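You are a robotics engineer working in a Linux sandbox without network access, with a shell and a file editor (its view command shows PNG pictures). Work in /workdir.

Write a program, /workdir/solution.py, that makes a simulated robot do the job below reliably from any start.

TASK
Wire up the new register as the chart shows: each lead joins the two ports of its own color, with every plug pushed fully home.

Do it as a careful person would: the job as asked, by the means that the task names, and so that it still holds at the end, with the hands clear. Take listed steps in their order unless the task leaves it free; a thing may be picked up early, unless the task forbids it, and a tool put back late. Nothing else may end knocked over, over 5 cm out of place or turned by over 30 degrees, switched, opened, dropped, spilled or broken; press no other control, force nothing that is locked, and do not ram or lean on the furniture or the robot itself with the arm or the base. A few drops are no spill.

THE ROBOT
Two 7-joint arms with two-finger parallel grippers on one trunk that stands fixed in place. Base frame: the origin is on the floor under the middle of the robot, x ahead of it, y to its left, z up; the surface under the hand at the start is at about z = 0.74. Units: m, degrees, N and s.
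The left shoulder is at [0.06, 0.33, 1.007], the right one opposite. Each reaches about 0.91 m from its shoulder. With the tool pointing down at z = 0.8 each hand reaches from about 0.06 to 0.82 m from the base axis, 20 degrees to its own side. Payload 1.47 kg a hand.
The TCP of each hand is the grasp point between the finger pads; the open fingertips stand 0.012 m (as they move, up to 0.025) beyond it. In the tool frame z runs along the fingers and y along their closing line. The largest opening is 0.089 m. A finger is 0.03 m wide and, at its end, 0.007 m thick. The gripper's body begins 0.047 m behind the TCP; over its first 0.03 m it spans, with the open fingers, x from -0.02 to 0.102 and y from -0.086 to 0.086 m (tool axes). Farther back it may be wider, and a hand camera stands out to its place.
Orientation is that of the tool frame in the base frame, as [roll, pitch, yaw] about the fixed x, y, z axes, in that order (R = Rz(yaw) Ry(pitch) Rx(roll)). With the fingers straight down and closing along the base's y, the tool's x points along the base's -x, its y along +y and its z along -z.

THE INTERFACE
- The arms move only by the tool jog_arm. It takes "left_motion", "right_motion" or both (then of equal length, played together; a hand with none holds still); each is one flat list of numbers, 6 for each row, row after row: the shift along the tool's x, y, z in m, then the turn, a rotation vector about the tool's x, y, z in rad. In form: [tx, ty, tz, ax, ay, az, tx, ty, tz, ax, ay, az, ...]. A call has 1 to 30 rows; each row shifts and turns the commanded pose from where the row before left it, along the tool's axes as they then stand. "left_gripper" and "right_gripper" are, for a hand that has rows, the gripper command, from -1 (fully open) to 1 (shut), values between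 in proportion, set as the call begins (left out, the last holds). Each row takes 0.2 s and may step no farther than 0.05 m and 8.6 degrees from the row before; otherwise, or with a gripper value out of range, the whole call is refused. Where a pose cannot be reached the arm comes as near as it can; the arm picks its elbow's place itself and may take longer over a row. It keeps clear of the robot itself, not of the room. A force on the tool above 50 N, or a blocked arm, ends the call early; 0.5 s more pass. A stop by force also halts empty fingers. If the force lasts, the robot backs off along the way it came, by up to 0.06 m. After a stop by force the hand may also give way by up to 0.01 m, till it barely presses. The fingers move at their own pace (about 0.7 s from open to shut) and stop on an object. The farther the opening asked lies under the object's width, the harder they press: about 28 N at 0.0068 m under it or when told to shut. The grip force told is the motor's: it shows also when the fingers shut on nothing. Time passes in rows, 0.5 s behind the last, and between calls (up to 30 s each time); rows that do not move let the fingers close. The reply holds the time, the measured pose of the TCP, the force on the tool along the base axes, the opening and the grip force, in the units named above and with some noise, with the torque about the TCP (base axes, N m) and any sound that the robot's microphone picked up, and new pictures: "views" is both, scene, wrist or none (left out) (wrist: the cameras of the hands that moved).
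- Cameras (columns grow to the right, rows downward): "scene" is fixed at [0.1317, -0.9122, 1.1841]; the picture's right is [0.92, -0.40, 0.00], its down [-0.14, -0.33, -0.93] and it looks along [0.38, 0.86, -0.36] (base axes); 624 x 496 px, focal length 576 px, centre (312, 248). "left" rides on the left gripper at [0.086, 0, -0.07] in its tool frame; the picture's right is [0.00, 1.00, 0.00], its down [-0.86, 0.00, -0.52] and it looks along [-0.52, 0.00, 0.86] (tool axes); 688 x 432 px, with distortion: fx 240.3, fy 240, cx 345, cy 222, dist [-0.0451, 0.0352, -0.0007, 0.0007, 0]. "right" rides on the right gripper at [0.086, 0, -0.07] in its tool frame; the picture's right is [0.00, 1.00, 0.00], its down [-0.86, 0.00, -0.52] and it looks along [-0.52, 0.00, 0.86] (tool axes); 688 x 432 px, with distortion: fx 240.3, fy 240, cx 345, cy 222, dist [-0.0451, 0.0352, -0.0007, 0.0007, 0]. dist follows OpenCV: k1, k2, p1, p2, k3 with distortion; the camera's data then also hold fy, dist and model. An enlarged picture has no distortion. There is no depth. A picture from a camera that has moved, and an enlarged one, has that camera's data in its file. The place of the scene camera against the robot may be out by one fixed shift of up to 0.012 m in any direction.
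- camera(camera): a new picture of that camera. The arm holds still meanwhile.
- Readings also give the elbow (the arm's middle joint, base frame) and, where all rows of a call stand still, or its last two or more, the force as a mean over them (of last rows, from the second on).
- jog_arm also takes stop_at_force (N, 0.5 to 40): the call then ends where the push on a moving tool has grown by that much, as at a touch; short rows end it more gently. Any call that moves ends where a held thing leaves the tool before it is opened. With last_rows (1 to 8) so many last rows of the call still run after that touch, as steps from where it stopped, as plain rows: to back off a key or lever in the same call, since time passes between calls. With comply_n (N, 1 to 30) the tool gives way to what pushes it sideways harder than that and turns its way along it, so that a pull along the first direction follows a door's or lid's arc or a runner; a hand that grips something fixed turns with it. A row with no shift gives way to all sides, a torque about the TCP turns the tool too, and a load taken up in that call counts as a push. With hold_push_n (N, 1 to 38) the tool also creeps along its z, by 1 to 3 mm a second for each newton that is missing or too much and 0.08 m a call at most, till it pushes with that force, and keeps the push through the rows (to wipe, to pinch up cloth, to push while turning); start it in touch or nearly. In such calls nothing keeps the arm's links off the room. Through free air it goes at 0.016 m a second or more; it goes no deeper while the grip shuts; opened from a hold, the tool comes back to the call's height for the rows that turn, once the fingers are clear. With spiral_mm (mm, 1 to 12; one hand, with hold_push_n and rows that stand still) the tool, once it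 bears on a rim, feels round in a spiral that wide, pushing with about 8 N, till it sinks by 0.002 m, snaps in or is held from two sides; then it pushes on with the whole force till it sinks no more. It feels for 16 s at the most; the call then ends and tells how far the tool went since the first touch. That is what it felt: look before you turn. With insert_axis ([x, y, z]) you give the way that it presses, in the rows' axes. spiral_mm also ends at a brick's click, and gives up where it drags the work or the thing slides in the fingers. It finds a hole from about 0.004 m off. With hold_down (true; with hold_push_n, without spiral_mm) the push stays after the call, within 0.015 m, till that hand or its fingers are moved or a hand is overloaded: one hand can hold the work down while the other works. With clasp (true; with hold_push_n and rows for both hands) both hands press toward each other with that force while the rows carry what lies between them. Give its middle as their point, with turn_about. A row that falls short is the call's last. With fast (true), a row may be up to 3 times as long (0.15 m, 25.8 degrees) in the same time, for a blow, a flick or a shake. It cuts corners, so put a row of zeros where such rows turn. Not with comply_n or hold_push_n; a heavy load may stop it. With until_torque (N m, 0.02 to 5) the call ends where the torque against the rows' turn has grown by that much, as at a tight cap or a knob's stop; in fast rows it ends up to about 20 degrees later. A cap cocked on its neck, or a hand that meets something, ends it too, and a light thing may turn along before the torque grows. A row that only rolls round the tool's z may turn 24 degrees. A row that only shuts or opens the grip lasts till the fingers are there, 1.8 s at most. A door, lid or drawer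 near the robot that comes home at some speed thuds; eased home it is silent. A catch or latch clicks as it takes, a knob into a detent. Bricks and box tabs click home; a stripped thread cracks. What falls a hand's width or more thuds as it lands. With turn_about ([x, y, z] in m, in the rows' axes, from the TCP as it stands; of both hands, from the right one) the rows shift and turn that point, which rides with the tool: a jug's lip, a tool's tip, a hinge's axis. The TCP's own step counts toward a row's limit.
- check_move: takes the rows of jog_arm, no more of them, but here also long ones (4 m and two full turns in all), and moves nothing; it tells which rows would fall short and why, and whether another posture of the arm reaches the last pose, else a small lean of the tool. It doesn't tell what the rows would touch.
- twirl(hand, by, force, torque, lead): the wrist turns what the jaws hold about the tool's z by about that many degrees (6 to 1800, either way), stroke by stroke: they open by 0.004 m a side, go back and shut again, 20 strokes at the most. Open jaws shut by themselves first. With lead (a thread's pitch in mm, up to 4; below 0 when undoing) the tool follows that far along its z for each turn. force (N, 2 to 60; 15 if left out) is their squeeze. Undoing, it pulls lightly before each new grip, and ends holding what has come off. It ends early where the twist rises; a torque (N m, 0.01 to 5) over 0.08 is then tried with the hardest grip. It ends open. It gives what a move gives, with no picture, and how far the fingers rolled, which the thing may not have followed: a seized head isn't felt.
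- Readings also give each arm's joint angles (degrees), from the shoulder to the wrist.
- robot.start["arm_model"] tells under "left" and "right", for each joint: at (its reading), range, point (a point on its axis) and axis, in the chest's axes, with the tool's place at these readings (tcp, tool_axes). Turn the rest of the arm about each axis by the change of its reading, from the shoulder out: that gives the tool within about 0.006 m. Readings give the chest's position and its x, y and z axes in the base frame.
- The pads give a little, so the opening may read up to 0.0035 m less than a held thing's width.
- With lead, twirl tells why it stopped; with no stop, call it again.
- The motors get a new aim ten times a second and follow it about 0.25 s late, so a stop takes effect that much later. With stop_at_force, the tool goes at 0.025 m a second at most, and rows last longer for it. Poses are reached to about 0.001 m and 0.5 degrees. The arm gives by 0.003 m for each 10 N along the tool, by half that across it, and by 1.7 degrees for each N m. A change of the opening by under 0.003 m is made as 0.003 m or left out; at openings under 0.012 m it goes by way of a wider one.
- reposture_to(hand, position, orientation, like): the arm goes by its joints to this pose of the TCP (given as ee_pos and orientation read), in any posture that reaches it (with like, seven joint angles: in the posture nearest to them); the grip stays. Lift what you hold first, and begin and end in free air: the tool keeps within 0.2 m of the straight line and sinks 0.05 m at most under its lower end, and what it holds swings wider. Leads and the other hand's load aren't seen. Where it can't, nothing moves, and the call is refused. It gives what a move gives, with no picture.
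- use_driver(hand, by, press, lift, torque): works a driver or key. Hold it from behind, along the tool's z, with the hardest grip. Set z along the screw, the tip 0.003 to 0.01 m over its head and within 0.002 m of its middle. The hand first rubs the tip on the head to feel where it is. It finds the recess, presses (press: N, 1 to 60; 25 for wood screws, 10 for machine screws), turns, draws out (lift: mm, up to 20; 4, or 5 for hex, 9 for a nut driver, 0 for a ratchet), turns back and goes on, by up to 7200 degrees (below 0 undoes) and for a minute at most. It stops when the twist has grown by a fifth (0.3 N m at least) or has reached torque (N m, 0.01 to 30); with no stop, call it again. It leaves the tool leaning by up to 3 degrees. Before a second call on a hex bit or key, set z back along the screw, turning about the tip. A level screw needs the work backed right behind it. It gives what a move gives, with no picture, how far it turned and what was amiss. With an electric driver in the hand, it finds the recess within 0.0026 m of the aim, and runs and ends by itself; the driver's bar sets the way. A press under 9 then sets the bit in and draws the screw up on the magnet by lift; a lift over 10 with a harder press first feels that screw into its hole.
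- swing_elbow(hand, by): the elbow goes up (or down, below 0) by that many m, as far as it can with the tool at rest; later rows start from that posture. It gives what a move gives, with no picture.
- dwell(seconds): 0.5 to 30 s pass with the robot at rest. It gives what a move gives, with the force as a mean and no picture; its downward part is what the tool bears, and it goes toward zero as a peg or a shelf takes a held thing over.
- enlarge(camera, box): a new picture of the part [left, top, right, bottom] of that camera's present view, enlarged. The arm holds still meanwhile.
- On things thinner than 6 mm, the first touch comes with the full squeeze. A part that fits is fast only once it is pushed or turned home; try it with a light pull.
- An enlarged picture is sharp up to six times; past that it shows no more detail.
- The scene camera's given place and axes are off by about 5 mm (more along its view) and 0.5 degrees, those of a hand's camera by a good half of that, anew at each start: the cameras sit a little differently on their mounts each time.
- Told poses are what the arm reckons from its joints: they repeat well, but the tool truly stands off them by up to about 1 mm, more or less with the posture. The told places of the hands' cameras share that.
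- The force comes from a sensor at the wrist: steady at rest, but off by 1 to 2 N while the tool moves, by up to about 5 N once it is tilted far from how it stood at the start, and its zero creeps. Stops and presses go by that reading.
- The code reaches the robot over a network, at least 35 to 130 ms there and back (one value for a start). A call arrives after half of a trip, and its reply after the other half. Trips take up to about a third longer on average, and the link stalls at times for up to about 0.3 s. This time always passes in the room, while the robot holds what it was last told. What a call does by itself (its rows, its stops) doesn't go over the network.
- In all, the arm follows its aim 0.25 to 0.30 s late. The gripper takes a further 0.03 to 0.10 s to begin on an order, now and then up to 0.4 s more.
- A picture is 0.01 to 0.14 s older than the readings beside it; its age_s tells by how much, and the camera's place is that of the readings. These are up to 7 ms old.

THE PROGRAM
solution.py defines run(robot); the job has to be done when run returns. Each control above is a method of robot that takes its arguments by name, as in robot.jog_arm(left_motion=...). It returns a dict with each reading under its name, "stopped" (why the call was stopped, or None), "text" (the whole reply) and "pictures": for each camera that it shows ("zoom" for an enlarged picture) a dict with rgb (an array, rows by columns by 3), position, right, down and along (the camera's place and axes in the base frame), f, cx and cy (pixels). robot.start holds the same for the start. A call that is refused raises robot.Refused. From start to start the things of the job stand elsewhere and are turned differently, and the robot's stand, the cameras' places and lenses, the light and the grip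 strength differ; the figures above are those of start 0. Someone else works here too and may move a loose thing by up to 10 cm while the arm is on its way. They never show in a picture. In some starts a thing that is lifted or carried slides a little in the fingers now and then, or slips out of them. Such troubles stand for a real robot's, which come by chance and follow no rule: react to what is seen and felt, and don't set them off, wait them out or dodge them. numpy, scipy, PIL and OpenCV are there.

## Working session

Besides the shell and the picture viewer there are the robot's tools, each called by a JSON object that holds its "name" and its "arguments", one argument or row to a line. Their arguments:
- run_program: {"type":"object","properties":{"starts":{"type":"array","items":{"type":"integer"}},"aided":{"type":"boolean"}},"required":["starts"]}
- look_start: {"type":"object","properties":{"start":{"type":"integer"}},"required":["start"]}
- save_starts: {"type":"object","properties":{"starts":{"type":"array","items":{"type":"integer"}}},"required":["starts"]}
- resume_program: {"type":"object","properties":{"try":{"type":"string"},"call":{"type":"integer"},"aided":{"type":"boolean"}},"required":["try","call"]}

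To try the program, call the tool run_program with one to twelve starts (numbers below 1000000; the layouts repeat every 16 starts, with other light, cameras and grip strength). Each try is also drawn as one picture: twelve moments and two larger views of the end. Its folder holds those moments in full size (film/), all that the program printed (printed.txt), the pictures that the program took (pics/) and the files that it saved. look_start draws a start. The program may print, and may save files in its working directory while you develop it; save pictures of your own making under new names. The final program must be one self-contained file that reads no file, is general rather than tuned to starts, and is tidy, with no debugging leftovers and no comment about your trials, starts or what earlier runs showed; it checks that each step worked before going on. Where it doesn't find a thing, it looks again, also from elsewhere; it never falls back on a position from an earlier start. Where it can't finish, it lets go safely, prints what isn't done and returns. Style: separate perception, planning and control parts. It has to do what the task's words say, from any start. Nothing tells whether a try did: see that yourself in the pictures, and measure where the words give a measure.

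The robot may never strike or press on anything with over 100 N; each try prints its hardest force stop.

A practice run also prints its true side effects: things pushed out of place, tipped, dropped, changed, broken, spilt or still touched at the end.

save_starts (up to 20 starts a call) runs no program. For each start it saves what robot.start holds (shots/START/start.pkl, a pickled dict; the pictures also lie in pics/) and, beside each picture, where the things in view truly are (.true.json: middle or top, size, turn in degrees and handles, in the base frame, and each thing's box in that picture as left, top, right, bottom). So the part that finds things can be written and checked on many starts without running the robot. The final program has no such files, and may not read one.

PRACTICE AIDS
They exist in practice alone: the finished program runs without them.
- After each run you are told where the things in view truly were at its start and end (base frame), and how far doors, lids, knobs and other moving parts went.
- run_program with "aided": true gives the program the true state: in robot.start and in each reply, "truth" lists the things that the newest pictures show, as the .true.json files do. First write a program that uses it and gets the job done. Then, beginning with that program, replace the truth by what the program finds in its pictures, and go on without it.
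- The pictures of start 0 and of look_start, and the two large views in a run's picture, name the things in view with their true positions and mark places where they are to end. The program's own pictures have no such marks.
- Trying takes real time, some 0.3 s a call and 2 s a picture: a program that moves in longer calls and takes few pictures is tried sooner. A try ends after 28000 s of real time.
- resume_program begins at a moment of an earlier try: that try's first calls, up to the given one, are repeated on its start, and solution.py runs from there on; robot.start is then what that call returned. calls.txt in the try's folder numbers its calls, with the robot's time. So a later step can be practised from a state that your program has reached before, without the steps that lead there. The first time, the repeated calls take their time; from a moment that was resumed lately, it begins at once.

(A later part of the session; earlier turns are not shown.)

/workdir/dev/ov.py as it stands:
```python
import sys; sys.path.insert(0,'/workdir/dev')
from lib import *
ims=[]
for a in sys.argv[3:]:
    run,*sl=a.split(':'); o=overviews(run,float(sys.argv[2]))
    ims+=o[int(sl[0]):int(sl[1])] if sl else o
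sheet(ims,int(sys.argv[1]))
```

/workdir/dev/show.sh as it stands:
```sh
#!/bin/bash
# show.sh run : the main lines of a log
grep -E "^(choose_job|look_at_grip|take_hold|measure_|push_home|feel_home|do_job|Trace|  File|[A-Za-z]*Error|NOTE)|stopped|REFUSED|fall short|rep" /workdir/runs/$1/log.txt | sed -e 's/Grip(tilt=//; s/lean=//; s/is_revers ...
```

```bash
cd /workdir; for r in 4 7 1 3; do echo == $r; dev/show.sh 015_start$r 150 | grep -E "choose|do_job: SETB|False" | sed 's/choose_job: //; s/\.0\b//g'; done; python dev/ov.py 4 0.37 015_start4 015_start7 015_start1 015_start3
```

```text
== 4
left white[427, 18]h-71 CABLE[305, 193] t0 rev c1.85 -> LeadLift [484, 522]h-90 turns -42 -48 cost 0.04
do_job: SETBACK there is no room for the fingers
right yellow[355, -323]h60SIDE CABLE[282, -462] t0 rev c0.54 -> LeadMove [394, -471]h102 turns 67 35 cost 0.07
right yellow[367, -324]h97SIDE CABLE[364, -530] t0 rev c0.00 -> LeadLift [359, -718]h90 turns 49 11 cost 0.05
left white[427, 18]h-71 CABLE[305, 193] t0 rev c1.83 -> LeadLift [484, 522]h-90 turns -42 -48 cost 0.04
do_job: SETBACK there is no room for the fingers
left orange[524, -13]h-76 CABLE[480, 188] t0 rev c0.00 -> LeadLift [484, -78]h90 turns -67 166 cost 0.53
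left white[427, 19]h-70 CABLE[305, 193] t0 rev c1.65 -> LeadLift [484, 522]h-90 turns -43 -48 cost 0.04
do_job: SETBACK there is no room for the fingers
left orange[462, 140]h102 CABLE[479, -68] t0 c0.00 -> LeadLift [484, -138]h90 turns -63 -1 cost 0.18
left white[427, 18]h-72 CABLE[305, 193] t0 rev c2.17 -> LeadLift [484, 522]h-90 turns -43 -48 cost 0.04
do_job: SETBACK there is no room for the fingers
left white[427, 18]h-72 CABLE[305, 193] t0 rev c1.72 -> LeadLift [484, 522]h-90 turns -42 -48 cost 0.04
do_job: SETBACK there is no room for the fingers
left red[342, 33]h-65 CABLE[280, 151] t0 rev c0.66 -> LeadMove [336, 172]h-107 turns -67 -40 cost 0.07
right blue[494, -171]h73 CABLE[414, -421] t0 rev c0.07 -> LeadLift [484, -158]h-90 turns 100 -163 cost 0.10
right orange[470, 89]h91 CABLE[478, -121] t0 c0.00 -> LeadLift [409, -538]h90 turns -57 -5 cost 0.61
== 7
right yellow[376, -340]h95SIDE CABLE[392, -548] t0 rev c0.00 -> LeadLift [385, -768]h90 turns 67 -2 cost 0.07
right green[447, -272]h112 CABLE[525, -468] t0 c0.00 -> LeadLift [485, -768]h90 turns -86 -18 cost 0.09
left red[352, 24]h-63 CABLE[283, 184] t0 rev c0.15 -> LeadLift [488, 472]h-90 turns -75 -21 cost 0.08
right orange[513, -65]h-93 CABLE[535, 203] t0 rev c0.05 -> LeadLift [386, -188]h-90 turns -129 7 cost 0.89
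right blue[465, -125]h123 CABLE[532, -277] t0 c0.60 -> LeadMove [457, -276]h75 turns -75 -30 cost 0.07
right blue[454, -112]h108 CABLE[472, -366] t0 c0.00 -> LeadLift [487, 192]h-90 turns -40 172 cost 0.44
do_job: SETBACK it was held back on the way
left white[375, -148]h-79 CABLE[333, 102] t0 c0.00 -> LeadLift [363, 472]h-90 turns 87 -8 cost 0.36
right blue[486, -85]h-51 CABLE[450, 105] t0 c0.00 -> LeadLift [387, 92]h-90 turns 63 8 cost 0.08
left blue[368, -175]h-92 body[368, -170] t5 c0.00 -> Insertion [586, 184]h-0 turns 88 92 cost 0.68
right blue[454, 138]h-92 body[454, 143] t5 c0.00 -> Insertion [586, -88]h-0 turns 89 91 cost 0.32
right green[413, -500]h91 CABLE[449, -755] t0 c0.00 -> LeadLift [386, -428]h90 turns -58 -17 cost 0.06
right green[392, -214]h105 body[394, -219] t5 c1.12 -> Insertion [585, -356]h-0 turns -75 -105 cost 0.39
== 1
left red[377, 30]h-95 CABLE[389, 246] t0 rev c0.00 -> LeadLift [387, 522]h-90 turns -61 1 cost 0.06
right green[478, -103]h109 CABLE[501, -264] t0 c0.66 -> LeadMove [442, -248]h68 turns -87 -25 cost 0.09
right yellow[346, -198]h93SIDE CABLE[355, -439] t0 c0.00 -> LeadLift [485, -718]h90 turns -76 -1 cost 0.08
right orange[510, -14]h-88 CABLE[498, 227] t0 rev c0.60 -> LeadLift [386, -378]h90 turns -84 176 cost 0.81
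do_job: SETBACK a finger came down on something
right orange[510, -14]h-88 CABLE[499, 245] t0 rev c0.35 -> LeadLift [386, -378]h90 turns -99 177 cost 0.92
do_job: SETBACK a finger came down on something
right green[472, -94]h106 CABLE[488, -274] t0 c0.54 -> LeadMove [448, -265]h76 turns -89 -15 cost 0.09
right green[470, -93]h98 CABLE[467, -353] t0 c0.00 -> LeadLift [385, -718]h90 turns -37 -16 cost 0.04
right blue[506, -286]h75 CABLE[487, -419] t0 rev c0.68 -> LeadMove [477, -416]h84 turns 89 -5 cost 0.09
right blue[509, -334]h88 CABLE[513, -528] t0 c0.00 -> LeadLift [361, 182]h-90 turns -88 176 cost 0.09
do_job: SETBACK it was held back on the way
right yellow[387, -155]h127 CABLE[534, -315] t0 rev c0.30 -> LeadMove [429, -368]h107 turns 142 -35 cost 0.14
right yellow[382, -155]h104 CABLE[446, -406] t0 c0.00 -> LeadLift [486, -598]h90 turns -55 -19 cost 0.06
right orange[509, -14]h-88 CABLE[499, 245] t0 c0.25 -> LeadLift [411, -138]h-90 turns 80 -4 cost 0.90
== 3
right green[508, -302]h87 CABLE[492, -572] t0 c0.00 -> LeadLift [507, -817]h90 turns -58 -0 cost 0.37
left red[460, -63]h-77 CABLE[401, 145] t0 rev c0.00 -> LeadLift [461, 423]h-90 turns -40 -18 cost 0.42
right blue[577, -218]h107 CABLE[632, -475] t0 rev c0.05 -> LeadLift [459, -197]h90 turns 131 -14 cost 0.75
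right yellow[428, -264]h92SIDE CABLE[427, -522] t0 c0.00 -> LeadLift [583, -617]h90 turns -74 -3 cost 0.26
right yellow[583, -341]h94 CABLE[582, -604] t0 c0.00 -> LeadLift [582, -677]h90 turns -68 2 cost 0.32
right yellow[565, -398]h97 CABLE[578, -661] t0 c0.00 -> LeadLift [582, -777]h90 turns -60 -2 cost 0.56
left white[504, -116]h-106 CABLE[602, 129] t0 c0.07 -> LeadLift [586, 423]h-90 turns 51 25 cost 0.80
right orange[593, -126]h-19 CABLE[392, -93] t0 rev c0.15 -> LeadLift [484, -217]h-90 turns 15 -86 cost 0.53
right blue[463, 33]h102 body[464, 28] t5 c0.09 -> Insertion [683, -135]h-0 turns -78 -102 cost 0.69
left blue[441, 78]h103 body[442, 73] t5 c0.00 -> Insertion [684, 135]h-0 turns -77 -103 cost 0.08
right orange[531, -502]h-80 body[530, -497] t5 c0.00 -> Insertion [683, -267]h-0 turns 100 80 cost 0.10
right orange[489, -385]h-81 body[488, -380] t5 c0.00 -> Insertion [682, -515]h-0 turns 100 80 cost 0.38
```

View /tmp/a.png

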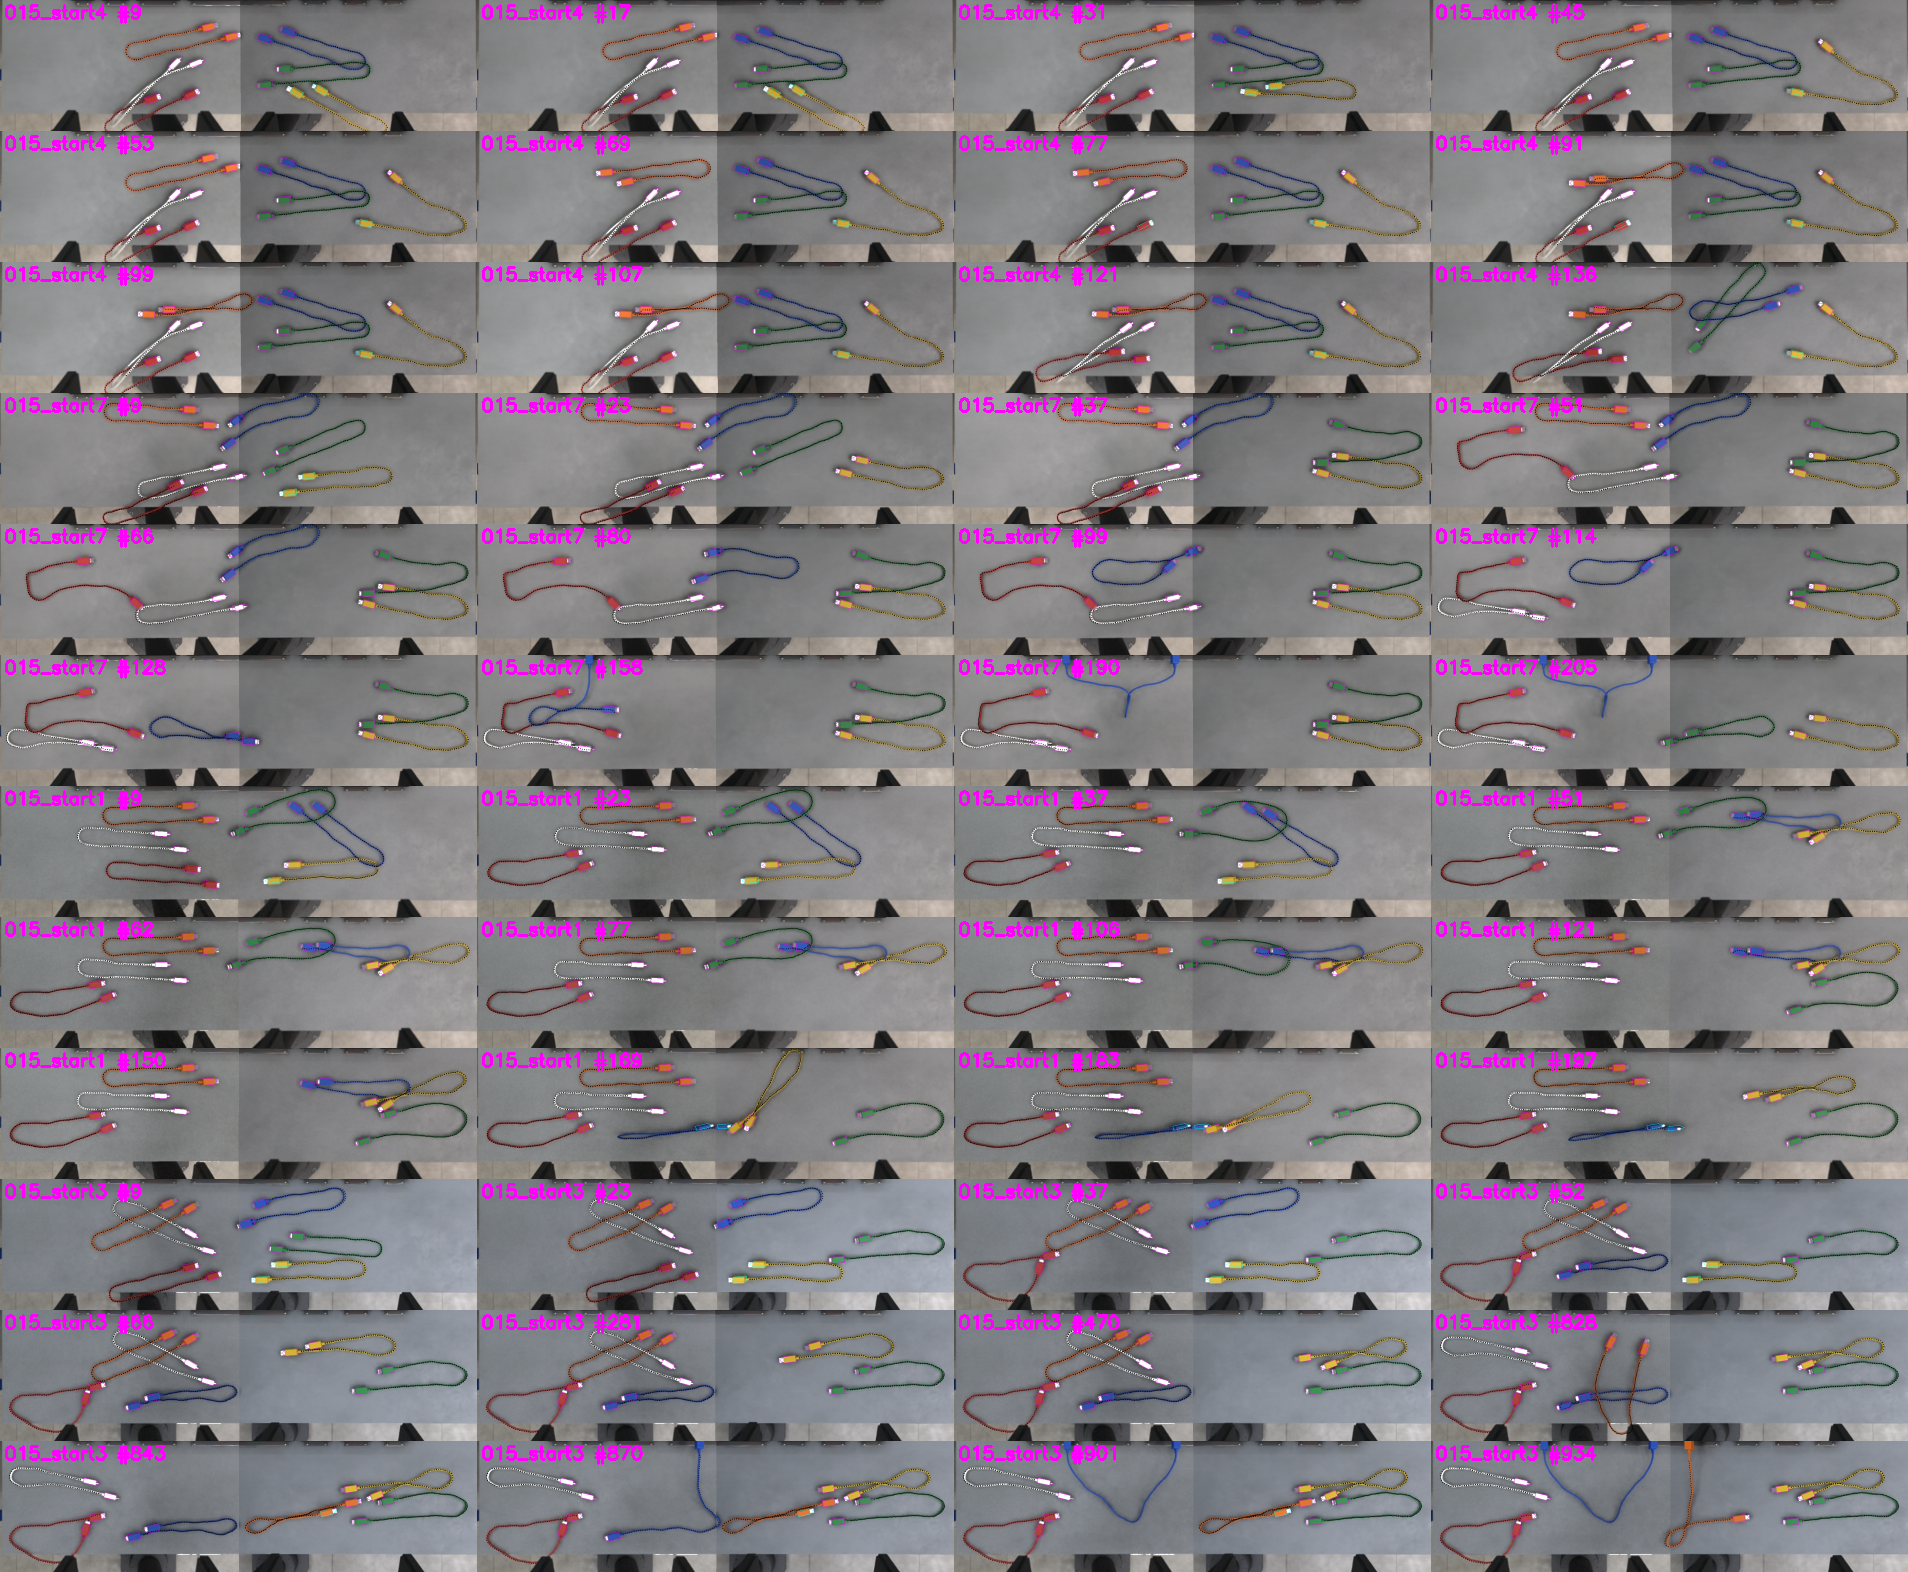

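```bash
cd /workdir; cat src/00_head.py; cat src/40_plan.py
```

```text
"""Wires up the register: each lead is plugged into the two ports of its own colour.

The hand cameras are first calibrated on the robot's own fingertips and the row of ports is
surveyed. Then, plug by plug: look at the table, choose a plug, a port and a hand, pick the plug
up from above, line it up with the port in one enlarged picture and push it in till it snaps.
A plug that is covered, out of reach or badly turned is first moved to a better place.

Frames: a plug's x runs toward its tip, from the middle of its body; a port's x runs into the
device, from the middle of the hole; z is up in both. Units are m, degrees and N.
"""

import functools
import heapq
import itertools
from collections import Counter
from dataclasses import dataclass, field, replace

import cv2
import numpy as np
from scipy import ndimage
from scipy.spatial.transform import Rotation

# ----------------------------------------------------------------------------
# The things of the job and the hand
# ----------------------------------------------------------------------------


@dataclass(frozen=True)
class Shape:
    """A kind of plug: its body's section, its metal tip's length and the rim of its port."""
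    width: float
    height: float
    tip: float
    rim: tuple
    is_round: bool = False


FLAT = Shape(0.018, 0.011, 0.009, (0.0146, 0.0071))
SQUARE = Shape(0.017, 0.014, 0.013, (0.0142, 0.0104))
BARREL = Shape(0.013, 0.013, 0.0095, (0.0066, 0.0066), is_round=True)
SHAPES = {"red": FLAT, "green": FLAT, "blue": FLAT, "orange": SQUARE, "yellow": SQUARE, "white": BARREL}
HUES = {"red": (-20, 12), "orange": (12, 35), "yellow": (35, 70), "green": (95, 175), "blue": (195, 255)}

HALF_BODY = 0.016           # half the length of a plug's body
BODY_ROUNDING = 0.002
COLLAR = 0.010              # the strain relief behind the body
CABLE = 0.004               # diameter
LEAD_LENGTH = 0.47
LOOP_LENGTH = 0.28          # of a folded lead, from its bend to its farther tip
PATCH = (0.034, 0.026)      # the coloured field round a port

TABLE_Z = 0.74
PORT_Z = TABLE_Z + 0.0357
TABLE_DEPTH = 0.31          # from the devices' fronts to the table's edge
TABLE_HALF_LENGTH = 0.65
DEVICE_STEPS = ((0.0, 0.106), (0.032, 0.17), (0.12, 0.35))  # how far back the devices get how high

SIDES = ("left", "right")
OUTWARD = {"left": 1, "right": -1}
FULL_OPENING = 0.089
FINGER_END = 0.025          # beyond the TCP, with the fingers nearly shut
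FINGER_HALF_WIDTH = 0.015
FINGER_THICKNESS = 0.008
SHOULDERS = {side: np.array([0.06, 0.33 * OUTWARD[side], 1.007]) for side in SIDES}
CAMERA_PLACE = np.array([0.086, 0.0, -0.07])
X, Y, Z = np.eye(3)

# ----------------------------------------------------------------------------
# Geometry
# ----------------------------------------------------------------------------


def unit(vector):
    return np.asarray(vector, float) / np.linalg.norm(vector)


def turn(axis, degrees):
    return Rotation.from_euler(axis, degrees, degrees=True).as_matrix()


def wrap(degrees):
    return (degrees + 180) % 360 - 180


def azimuth(vector):
    return np.degrees(np.arctan2(vector[..., 1], vector[..., 0]))


def ramp(values, low, high):
    return np.clip((values - low) / (high - low), 0, 1)


def grid(xs, ys, z=0.0):
    """The points of a grid, shaped (len(xs), len(ys), 3)."""
    x, y = np.meshgrid(xs, ys, indexing="ij")
    return np.stack([x, y, np.full(x.shape, float(z))], -1)


@dataclass
class Pose:
    p: np.ndarray
    R: np.ndarray = field(default_factory=lambda: np.eye(3))

    def apply(self, points):
        return np.asarray(points, float) @ self.R.T + self.p

    def local(self, points):
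        return (np.asarray(points, float) - self.p) @ self.R

    def __matmul__(self, other):
        return Pose(self.apply(other.p), self.R @ other.R)

    def inverse(self):
        return Pose(-self.p @ self.R, self.R.T)

    def moved(self, shift):
        return Pose(self.p + shift, self.R)

    def ahead(self, distance):
        return self.moved(distance * self.R[:, 0])

    def at_height(self, z):
        return self.moved((z - self.p[2]) * Z)

    def turn_to(self, other):
        """The rotation vector, in this pose's axes, that leads to the other's orientation."""
        return Rotation.from_matrix(self.R.T @ other.R).as_rotvec()

    def gap_to(self, other):
        """Distance and angle to another pose."""
        return np.linalg.norm(other.p - self.p), np.degrees(np.linalg.norm(self.turn_to(other)))

    def turned(self, degrees, pivot=None):
        """This pose, turned about the vertical through itself or through a pivot."""
        R = turn("z", degrees)
        return Pose(self.p if pivot is None else pivot + R @ (self.p - pivot), R @ self.R)

    def toward(self, other, share):
        """The pose this share of the way to another."""
        return Pose(self.p + share * (other.p - self.p), self.R @ Rotation.from_rotvec(share * self.turn_to(other)).as_matrix())

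    @property
    def yaw(self):
        return azimuth(self.R[:, 0])


def subdivide(path, step, angle):
    """The path with poses put in between, none farther from the last than this step and angle."""
    poses = [path[0]]
    for start, end in zip(path, path[1:]):
        distance, degrees = start.gap_to(end)
        count = int(max(1, np.ceil(distance / step), np.ceil(degrees / angle)))
        poses += [start.toward(end, number / count) for number in range(1, count + 1)]
    return poses


@dataclass(eq=False)
class Port:
    colour: str
    pose: Pose
    filled: bool = False

    @property
    def seat(self):
        """The pose of a plug that is fully home."""
        return self.pose.ahead(-HALF_BODY)


@dataclass(eq=False)
class Plug:
    """A plug that lies on the table. `cable` follows its cable from the collar on, as far as it shows.

    Of a hidden plug only the cable shows, and its pose is a guess.
    """
    colour: str
    pose: Pose
    on_side: bool = False
    table: "TableMap" = None
    cable: np.ndarray = None
    is_hidden: bool = False

    @property
    def section(self):
        """Width and height as it lies."""
        shape = SHAPES[self.colour]
        return (shape.height, shape.width) if self.on_side else (shape.width, shape.height)


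class Setback(Exception):
    """A step did not work; the plug is laid down and the table is looked at anew."""


class LiesOnItsSide(Setback):
    """The plug has to be rolled over before it can go into its port."""


# ----------------------------------------------------------------------------
# Planning: poses and paths of the hand
# ----------------------------------------------------------------------------

DOWN = np.diag([-1.0, 1.0, -1.0])   # fingers down, the camera behind them
HOVER = 0.065                       # the height of the last look and of carrying
LANE = 0.10                         # this far from the devices the hand can turn freely
HANGING = LOOP_LENGTH + 0.06        # the height at which a lead that is held by its bend hangs free
STAND_OFF = 0.030                   # how far before its seat a plug is lined up
DRAW = 0.05                         # how far a plug is pulled out by its cable before it is lifted
GRIP_SETBACK = 0.005                # the fingers' middle behind that of the body
SPARE_OPENING = 0.010


def camera_pose(place, heading, tilt):
    """The tool's pose that puts its camera at this place. A tilt above zero lets it look farther ahead."""
    R = turn("z", heading) @ turn("y", -tilt) @ DOWN
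    return Pose(np.asarray(place) - R @ CAMERA_PLACE, R)


def overview_pose(row, side, shift=(0.0, 0.0)):
    """The pose from which a hand sees its half of the table, with its wrist in the middle of its range."""
    place = row.apply([shift[0] - 0.135, OUTWARD[side] * (0.27 + shift[1]), 0.36])
    return camera_pose(place, row.yaw + 180, -16)


def parking_pose(side):
    return Pose(SHOULDERS[side] + (0.26, 0.17 * OUTWARD[side], 0), turn("z", 180) @ DOWN)


def hand_points(opening):
    """The hand's outermost points, in the tool's frame; the first four are the fingers' ends."""
    finger, knuckle = opening / 2 + FINGER_THICKNESS, 0.054 + 0.36 * opening
    corners = [(0.015, finger, FINGER_END), (-0.015, finger, FINGER_END), (0.02, knuckle, -0.045),
               (-0.02, knuckle, -0.045), (-0.02, knuckle, -0.075), (0.02, knuckle, -0.075), (-0.038, 0.04, -0.077),
               (-0.053, 0.03, -0.083), (-0.053, 0.03, -0.12), (0.11, 0.03, -0.06), (0.11, 0.03, -0.11)]
    return np.array([(x, sign * y, z) for x, y, z in corners for sign in (1, -1)])


def is_clear(row, tool, opening):
    """Whether the hand keeps off the devices and their feet."""
    depth, _, height = row.local(tool.apply(hand_points(opening))).T
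    in_device = [(depth > back - 0.005) & (height < top + 0.003) for back, top in DEVICE_STEPS]
    return not np.any(in_device) and np.all(depth[:4] < -0.014)


def resting_on_table(tool, opening, rise):
    """This pose, raised or lowered till the hand's lowest point is so far over the table."""
    return tool.moved((TABLE_Z + rise - tool.apply(hand_points(opening))[:, 2].min()) * Z)


def in_lane(row, tool, distance=LANE):
    """This pose, drawn back from the devices to at least that distance."""
    return tool.moved(-max(row.local(tool.p)[0] + distance, 0) * row.R[:, 0])


def swing(start, end, degrees, pivot=None):
    """Poses from start to end that turn the way round that is nearest to so many degrees.

    They lie on a straight line or, with a pivot, on an arc about it.
    """
    degrees += wrap(end.yaw - start.yaw - degrees)
    shares = np.linspace(0, 1, 6)[1:]
    places = start.p + shares[:, None] * (end.p - start.p)
    if pivot is not None:
        first, last = (complex(*(pose.p - pivot)[:2]) for pose in (start, end))
        spokes = (abs(first) + shares * (abs(last) - abs(first))) * np.exp(1j * (np.angle(first) + shares * np.angle(last / first)))
        places[:, :2] = pivot[:2] + np.c_[spokes.real, spokes.imag]
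    return [Pose(place, end.turned((share - 1) * degrees).R) for place, share in zip(places, shares)]


@dataclass
class Grip:
    """Where and how the hand takes a plug or, if `piece` holds some of its points, a cable."""
    spot: Pose                  # its x runs along the plug or the cable, toward the tip
    width: float
    piece: np.ndarray = None
    tilt: float = 0.0           # the hand leans back by this much
    is_reversed: bool = False   # the camera is on the tip's side
    rise: float = 0.0005        # of the fingers' ends over the table
    cost: float = 0.0

    @property
    def is_on_cable(self):
        return self.piece is not None

    @property
    def opening(self):
        return self.width + SPARE_OPENING

    @property
    def tool(self):
        R = self.spot.R @ turn("z", 180 * self.is_reversed) @ turn("y", -self.tilt) @ DOWN
        return resting_on_table(Pose(self.spot.p - (FINGER_END - 0.004) * R[:, 2], R), self.opening, self.rise)

    def is_near(self, other):
        return self.is_on_cable == other.is_on_cable and np.linalg.norm(self.spot.p - other.spot.p) < 0.012


@dataclass
class PlugMove:
    """A plug's way from `start` to a better place on the table. The other jobs are variations of it."""
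    plug: Plug
    grip: Grip
    start: Pose
    target: Pose
    carrying_turn: float
    side: str = None
    reaching_turn: float = 0.0  # of the hand, from the overview to the grip
    cost: float = 0.0
    pivot: np.ndarray = None    # the lead's bend, which stays put if the plug goes round it

    @property
    def held(self):
        """What is carried, in the tool's frame."""
        return self.grip.tool.inverse() @ self.start

    def approach_path(self, row, start):
        """From high over the table to the hover over the grip."""
        hover = self.grip.tool.moved(HOVER * Z)
        return swing(start, in_lane(row, hover.moved(0.04 * Z), 0.14), self.reaching_turn) + [hover]

    def lifting_path(self, start):
        """From the grip to the height of carrying. A cable is first pulled back, to get its plug free."""
        if not self.grip.is_on_cable:
            return [start.moved(HOVER * Z)]
        drawn = start.moved(0.01 * Z - DRAW * self.grip.spot.R[:, 0])
        return [start.moved(0.008 * Z), drawn, drawn.moved(0.02 * Z)]

    def carrying_path(self, row, lifted, end):
        """Over the other leads and down."""
        above = end.at_height(max(lifted.p[2], end.p[2]))
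        first, last = in_lane(row, lifted), in_lane(row, above)
        return [first, *(in_lane(row, pose) for pose in swing(first, last, self.carrying_turn, self.pivot)), above, end]

    def end_pose(self, held):
        return resting_on_table(self.target @ held.inverse(), self.grip.opening, max(self.grip.rise, 0) / 4 + 0.002)

    def farthest_pose(self, end):
        return end

    def key_poses(self):
        """The poses that ask most of the arm, each with the turn that is made from the grip on."""
        return [(self.grip.tool, 0), (self.end_pose(self.held), self.carrying_turn)]

    def whole_path(self, row, start):
        """The whole way, with some turn to spare at the grip and at the target."""
        tool, end = self.grip.tool, self.end_pose(self.held)
        lifting, spare = self.lifting_path(tool), 4 * np.sign(self.reaching_turn + np.array([0, self.carrying_turn]))
        return [*self.approach_path(row, start), tool.turned(spare[0]), *lifting,
                *self.carrying_path(row, lifting[-1], end), self.farthest_pose(end).turned(spare[1])]


@dataclass
class Insertion(PlugMove):
    """A plug's way into its port."""
    port: Port = None

    def end_pose(self, held):
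        return self.target.ahead(-STAND_OFF) @ held.inverse()

    def farthest_pose(self, end):
        return end.moved((STAND_OFF + 0.015) * self.target.R[:, 0])


@dataclass
class LeadMove(PlugMove):
    """A lead's turn about its plugs, low over the table, by which its bend comes within the hand's grasp."""

    def lifting_path(self, start):
        return [start.moved(0.008 * Z), start.moved(0.025 * Z)]

    def carrying_path(self, row, lifted, end):
        return [end.at_height(lifted.p[2]), end]


@dataclass
class LeadLift(LeadMove):
    """A whole lead's way to another place, hanging from its bend. The x of its poses points from there to its `ends`.

    It is peeled off the table and laid down again along a slope, so that nothing is dragged.
    """
    ends: np.ndarray = None

    def lifting_path(self, start):
        peeled = start.moved(0.85 * (self.ends - self.start.p) * (1, 1, 0) + 0.9 * LOOP_LENGTH * Z)
        return [start.moved(0.008 * Z), peeled, peeled.at_height(start.p[2] + HANGING)]

    def touchdown(self, end):
        return end.moved((LOOP_LENGTH + 0.01) * self.target.R[:, 0] + LOOP_LENGTH * Z)

    def carrying_path(self, row, lifted, end):
        touchdown = self.touchdown(end)
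        return [*swing(in_lane(row, lifted), touchdown.at_height(lifted.p[2]), self.carrying_turn), touchdown,
< truncated lines 392-497 >
...nce from the devices and from the row's middle, and whether its plugs point outward.
# Leads wait beyond the ends of the row, where none that is plugged in covers or sweeps them. From the other two
# places either plug swings round the bend to its port.
WAITING_PLACES = ((0.215, 0.62, False), (0.115, 0.62, False))
PLUGGING_PLACES = ((0.215, 0.03, True), (0.215, 0.28, False))
AT_HOME = 0.06


def mate_of(thing, things):
    return next((other for other in things if other.colour == thing.colour and other is not thing), None)


def of_colour(things, colour):
    return [thing for thing in things if thing.colour == colour]


def half_of(row, ports, colour):
    """1 if a colour's ports are on the row's left half, else -1."""
    return 1 if sum(row.local(port.pose.p)[1] for port in of_colour(ports, colour)) > 0 else -1


def rank_leads(row, ports, plugs):
    """Each lead's turn on its half: first the one that lies farthest over, last the one with the outermost port."""
    ranks = {}
    for outward in (1, -1):
        def farthest(points):
            return max((outward * row.local(point)[1] for point in points), default=0)

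        colours = [colour for colour in {port.colour for port in ports} if half_of(row, ports, colour) == outward]
        colours.sort(key=lambda colour: farthest(port.pose.p for port in of_colour(ports, colour)))
        colours[:-1] = sorted(colours[:-1], key=lambda colour: farthest(map(bend_of, of_colour(plugs, colour))))
        ranks.update({colour: rank for rank, colour in enumerate(colours)})
    return ranks


def lead_pose(row, depth, y, heading):
    return row @ Pose(np.array([-depth, y, 0]), turn("z", heading))


def distance_from(homes, bend, ends):
    """How far a lead with its bend and its plugs at these places is from the nearest of its homes."""
    return min(np.linalg.norm((bend - home.p)[:2]) + 0.5 * np.linalg.norm((ends - home.ahead(0.8 * LOOP_LENGTH).p)[:2])
               for home in homes)


def lead_places(row, colour, homes, tables, loose_colours):
    """Places for a whole lead, the best first: (cost, distance from home, the bend's pose).

    It should touch no loose lead, and its plugs should lie on no cable at all.
    """
    step = 0.003
    whole, plugs = (grid(np.arange(first, LOOP_LENGTH + 0.005, step), np.arange(-0.036, 0.0361, step))
                    for first in (-0.01, LOOP_LENGTH - 0.11))
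    loose = [sum((table.masks[name] for name in loose_colours - {colour}), 0 * table.clutter) for table in tables]
    places = []
    for depth, y, heading in itertools.product(np.linspace(0.115, 0.24, 6), np.linspace(-0.62, 0.62, 63), (90, -90)):
        pose = lead_pose(row, depth, y, heading)
        if abs(row.local(pose.ahead(LOOP_LENGTH).p)[1]) < TABLE_HALF_LENGTH - 0.1:
            table = nearest_table(tables, pose.ahead(LOOP_LENGTH / 2).p)
            cells = (np.sum(table.at(loose[tables.index(table)], pose.apply(whole)) > 0.5)
                     + 0.5 * np.sum(table.at(table.others[colour], pose.apply(plugs)) > 0.5))
            touching = np.sqrt(cells * step ** 2 / CABLE)
            distance = distance_from(homes, pose.p, pose.ahead(0.8 * LOOP_LENGTH).p)
            places.append((5 * distance + 2 * (distance > AT_HOME) + 20 * touching, distance, pose))
    return sorted(places, key=lambda place: place[0])


def within_reach(side, place):
    """Whether a hand could lay a lead down at this place."""
    ends = place.p + FINGER_END * Z, place.ahead(LOOP_LENGTH).p + (FINGER_END + HANGING) * Z
    return all(stretch(side, Pose(end, DOWN)) < 0.95 for end in ends)


def turn_inward(row, bend, ends):
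    """The least turn about a lead's ends that brings its bend well clear of the devices and of the table's edge."""
    def off_middle(degrees):
        return max(abs(row.local(Pose(bend).turned(degrees, ends).p)[0] + 0.18), 0.06)

    return min(sorted(range(-40, 41, 5), key=abs), key=off_middle)


def port_side(port, ports):
    """1 for the left one of a colour's two ports, -1 for the right one."""
    return 1 if port.pose.p[1] > mate_of(port, ports).pose.p[1] else -1


def end_side(plug, plugs):
    """1 if the plug is the left end of its lead's loop, looking the way that it points, else -1."""
    def leftness(end, other):
        headings = np.unwrap(azimuth(np.diff(end.cable, axis=0)), period=360)
        bend = np.clip((headings[-1] - headings[0]) / 150, -1, 1) if len(headings) else 0
        return bend - (np.clip(end.pose.local(other.pose.p)[1] / 0.03, -1, 1) if other else 0)

    mate = mate_of(plug, plugs)
    return 1 if leftness(plug, mate) > (leftness(mate, plug) if mate else 0) else -1


def port_for(plug, plugs, ports):
    """The plug's port: the one that is left, or the one on its own side of the loop."""
    free = [port for port in of_colour(ports, plug.colour) if not port.filled]
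    return max(free, key=lambda port: port_side(port, ports) * end_side(plug, plugs))


def turn_into(port, ports, pose):
    """The turn that lines a plug up with its port and leaves the lead in a plain loop."""
    bias = 45 * port_side(port, ports)
    return -(wrap(pose.yaw - port.pose.yaw - bias) + bias)


def insertion(plug, grip, port, ports):
    pivot = bend_of(plug) if len(plug.cable) > 30 else None
    return Insertion(plug, grip, plug.pose, port.seat, turn_into(port, ports, plug.pose), pivot=pivot, port=port)


def resting_places(row, plug, port, ports, tables):
    """Free places near a plug, from which a hand could plug it in: (that job, the turn to get there)."""
    anchor, whole_turn = mate_of(port, ports), turn_into(port, ports, plug.pose)
    around = grid(np.arange(-0.04, 0.036, 0.004), np.arange(-0.028, 0.0281, 0.004))
    _, across, height = row.local(plug.pose.p)
    places = []
    for x, y in itertools.product(np.arange(-0.24, -0.089, 0.025), across + np.arange(-0.15, 0.151, 0.03)):
        spot = row.apply([x, y, height])
        table, distance = nearest_table(tables, spot), np.linalg.norm(spot - plug.pose.p)
        if abs(y) > TABLE_HALF_LENGTH - 0.07 or anchor.filled and np.linalg.norm(spot - anchor.pose.p) > 0.8 * LEAD_LENGTH:
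            continue
        for turned in np.array([0, 0.4, 0.7, 1]) * whole_turn:
            pose = Pose(spot, plug.pose.turned(turned).R)
            if distance > 0.03 or abs(turned) > 30 or plug.on_side:
                clutter = table.at(table.others[plug.colour], pose.apply(around)).mean()
                places.append((12 * clutter + 5 * distance + abs(turned) / 300 + 5 * max(0, x + 0.125), pose, turned))
    ranked = []
    for cost, pose, turned in sorted(places, key=lambda place: place[0])[:100]:
        moved = replace(plug, pose=pose, cable=plug.cable[:0])
        for job in itertools.islice(with_hands(row, insertion(moved, body_grip(moved, tilt=5), port, ports)), 1):
            ranked.append((cost + job.cost, job, turned))
    return [(job, turned) for _, job, turned in sorted(ranked, key=lambda entry: entry[0])]


# ----------------------------------------------------------------------------
# Planning: what to do next
# ----------------------------------------------------------------------------

class Planner:
    """Chooses jobs, and remembers what went wrong. `is_possible` tells whether an arm can follow a job's path.

    Jobs are offered as options (cost, jobs), to which each job adds its own cost. The cheapest possible one is done.
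    """

    MOST_LEAD_MOVES = 6
    MOVING_COST = 1.3

    def __init__(self, row, ports, is_possible):
        self.row, self.ports, self.is_possible = row, ports, is_possible
        self.ranks = None
        self.failed, self.on_their_sides = [], []
        self.lead_moves, self.detours, self.rolls = Counter(), Counter(), Counter()

    def note(self, job, setback):
        colour = job.plug.colour
        if setback:
            self.failed.append(job)
        if isinstance(setback, LiesOnItsSide):
            self.on_their_sides.append(job.plug)
        elif isinstance(job, LeadMove):
            self.lead_moves[colour] += 1
        elif job.plug.on_side:
            self.rolls[colour] += 1
        elif setback or not isinstance(job, Insertion):
            self.detours[colour] += 1

    def is_begun(self, colour):
        return any(port.filled for port in of_colour(self.ports, colour))

    def failure_cost(self, grip):
        return 1.2 * sum(old.grip.is_near(grip) for old in self.failed)

    def queue(self, plugs):
        """The loose leads in the order in which they are to be plugged in. One that gives trouble lets others by."""
        return sorted({plug.colour for plug in plugs},
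                      key=lambda colour: (self.detours[colour] // 6, not self.is_begun(colour), self.ranks[colour], colour))

    def homes(self, colour, queue):
        """The first lead of a half needs no waiting place, and the last one is plugged in from where it waits."""
        places = WAITING_PLACES
        if self.ranks[colour] == 0 or colour == queue[0]:
            places = PLUGGING_PLACES + (WAITING_PLACES if self.ranks[colour] > 1 else ())
        outward = half_of(self.row, self.ports, colour)
        return [lead_pose(self.row, depth, outward * distance, outward * (90 if points_outward else -90))
                for depth, distance, points_outward in places]

    def lifting_options(self, plug, middle, places):
        for before_bend, cost in LIFTING_COSTS.items():
            for grip in usable(self.row, plug, leg_grips(plug, before_bend, cost)):
                along = plug.cable[max(bend_index(plug.cable) - before_bend - 14, 0)] - grip.spot.p
                start = Pose(grip.spot.p, turn("z", azimuth(along))).ahead(-0.8 * before_bend * CABLE_STEP)
                for place_cost, place in places:
                    job = LeadLift(plug, grip, start, place, wrap(place.yaw - start.yaw), ends=middle)
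                    yield place_cost + grip.cost + self.failure_cost(grip), with_hands(self.row, job)

    def turning_options(self, plug, middle, bend):
        degrees = turn_inward(self.row, bend, middle)
        for before_bend in range(6, 36 if degrees else 0, 2):
            for grip in usable(self.row, plug, leg_grips(plug, before_bend, 0.03 * before_bend)):
                job = LeadMove(plug, grip, grip.spot, grip.spot.turned(degrees, middle), degrees)
                yield grip.cost + self.failure_cost(grip), with_hands(self.row, job)

    def tidying_options(self, ends, queue, tables):
        """Ways to bring a loose lead nearer to a home. One that lies on top and has a free home goes first."""
        colour, longest = ends[0].colour, max(ends, key=lambda end: len(end.cable))
        middle, bend = np.mean([end.pose.p for end in ends], axis=0), bend_of(longest)
        homes = self.homes(colour, queue)
        distance = distance_from(homes, bend, middle)
        if distance < 2 * AT_HOME or self.is_begun(colour) or self.lead_moves[colour] >= self.MOST_LEAD_MOVES:
            return []
        nearer = [(cost, place) for cost, left, place in lead_places(self.row, colour, homes, tables, set(queue))
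                  if left < distance - AT_HOME]
        places = [entry for side in SIDES for entry in [entry for entry in nearer if within_reach(side, entry[1])][:10]]
        lifts = [option for end in ends for option in self.lifting_options(end, middle, places)]
        turns = [((9 if lifts else 1) + cost, jobs) for end in ends for cost, jobs in self.turning_options(end, middle, bend)]
        covered = 700 * max(map(covered_length, ends))
        return [(covered + cost, jobs) for cost, jobs in lifts + turns]

    def inserting_options(self, plug, port):
        for grip in usable(self.row, plug, inserting_grips(plug)):
            for job in with_hands(self.row, insertion(plug, grip, port, self.ports)):
                failures = sum(getattr(old, "port", None) is port and old.side == job.side for old in self.failed)
                yield grip.cost + self.failure_cost(grip) + 0.2 * failures, [job]

    def moving_options(self, plug, port, tables):
        @functools.cache
        def places():
            reachable = (place for place in resting_places(self.row, plug, port, self.ports, tables)[:12]
                         if self.is_possible(place[0]))
            return list(itertools.islice(reachable, 3))

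        def jobs(grip):
            roll = ROLL * port_side(port, self.ports) * (-1) ** self.rolls[plug.colour] if plug.on_side else 0
            for number, (following, turned) in enumerate(places()):
                target = following.start @ Pose(np.zeros(3), turn("x", roll))
                for job in with_hands(self.row, PlugMove(plug, grip, plug.pose, target, turned)):
                    yield replace(job, cost=0.3 * job.cost + 0.2 * number)

        for grip in usable(self.row, plug, rolling_grips(plug) if plug.on_side else moving_grips(plug)):
            yield self.MOVING_COST + grip.cost + self.failure_cost(grip) * (not plug.on_side), jobs(grip)

    def goes_first(self, plug, port):
        """Of a lead's two plugs, the one goes first that spares the other.

        That is the one whose port is a leg's length from the bend; failing that, the one that draws the lead out.
        """
        own, other = (np.linalg.norm(end.pose.p - bend_of(plug)) for end in (port, mate_of(port, self.ports)))
        return self.is_begun(plug.colour) or (own < other if min(own, other) < LOOP_LENGTH + 0.06 else own > other)

    def plugging_options(self, plug, plugs, queue, tables):
        plug.on_side = any(old.colour == plug.colour and np.linalg.norm(old.pose.p - plug.pose.p) < 0.012
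                           for old in self.on_their_sides)
        port = port_for(plug, plugs, self.ports)
        options = [*self.moving_options(plug, port, tables), *(() if plug.on_side else self.inserting_options(plug, port))]
        order_cost = 10 * queue.index(plug.colour) + 2 * (not self.goes_first(plug, port))
        return [(order_cost + cost, jobs) for cost, jobs in options]

    def cheapest(self, options):
        numbers = itertools.count()
        heap = sorted((cost, next(numbers), jobs) for cost, jobs in options)
        while heap:
            cost, _, entry = heapq.heappop(heap)
            if not isinstance(entry, PlugMove):
                for job in entry:
                    heapq.heappush(heap, (cost + job.cost, next(numbers), job))
            elif self.is_possible(entry):
                return entry
        return None

    def choose(self, plugs, tables):
        """The next job, or None."""
        self.ranks = self.ranks or rank_leads(self.row, self.ports, plugs)
        queue = self.queue(plugs)
        tidying = (option for colour in queue for option in self.tidying_options(of_colour(plugs, colour), queue, tables))
        plugging = (option for plug in plugs for option in self.plugging_options(plug, plugs, queue, tables))
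        return self.cheapest(tidying) or self.cheapest(plugging)
```

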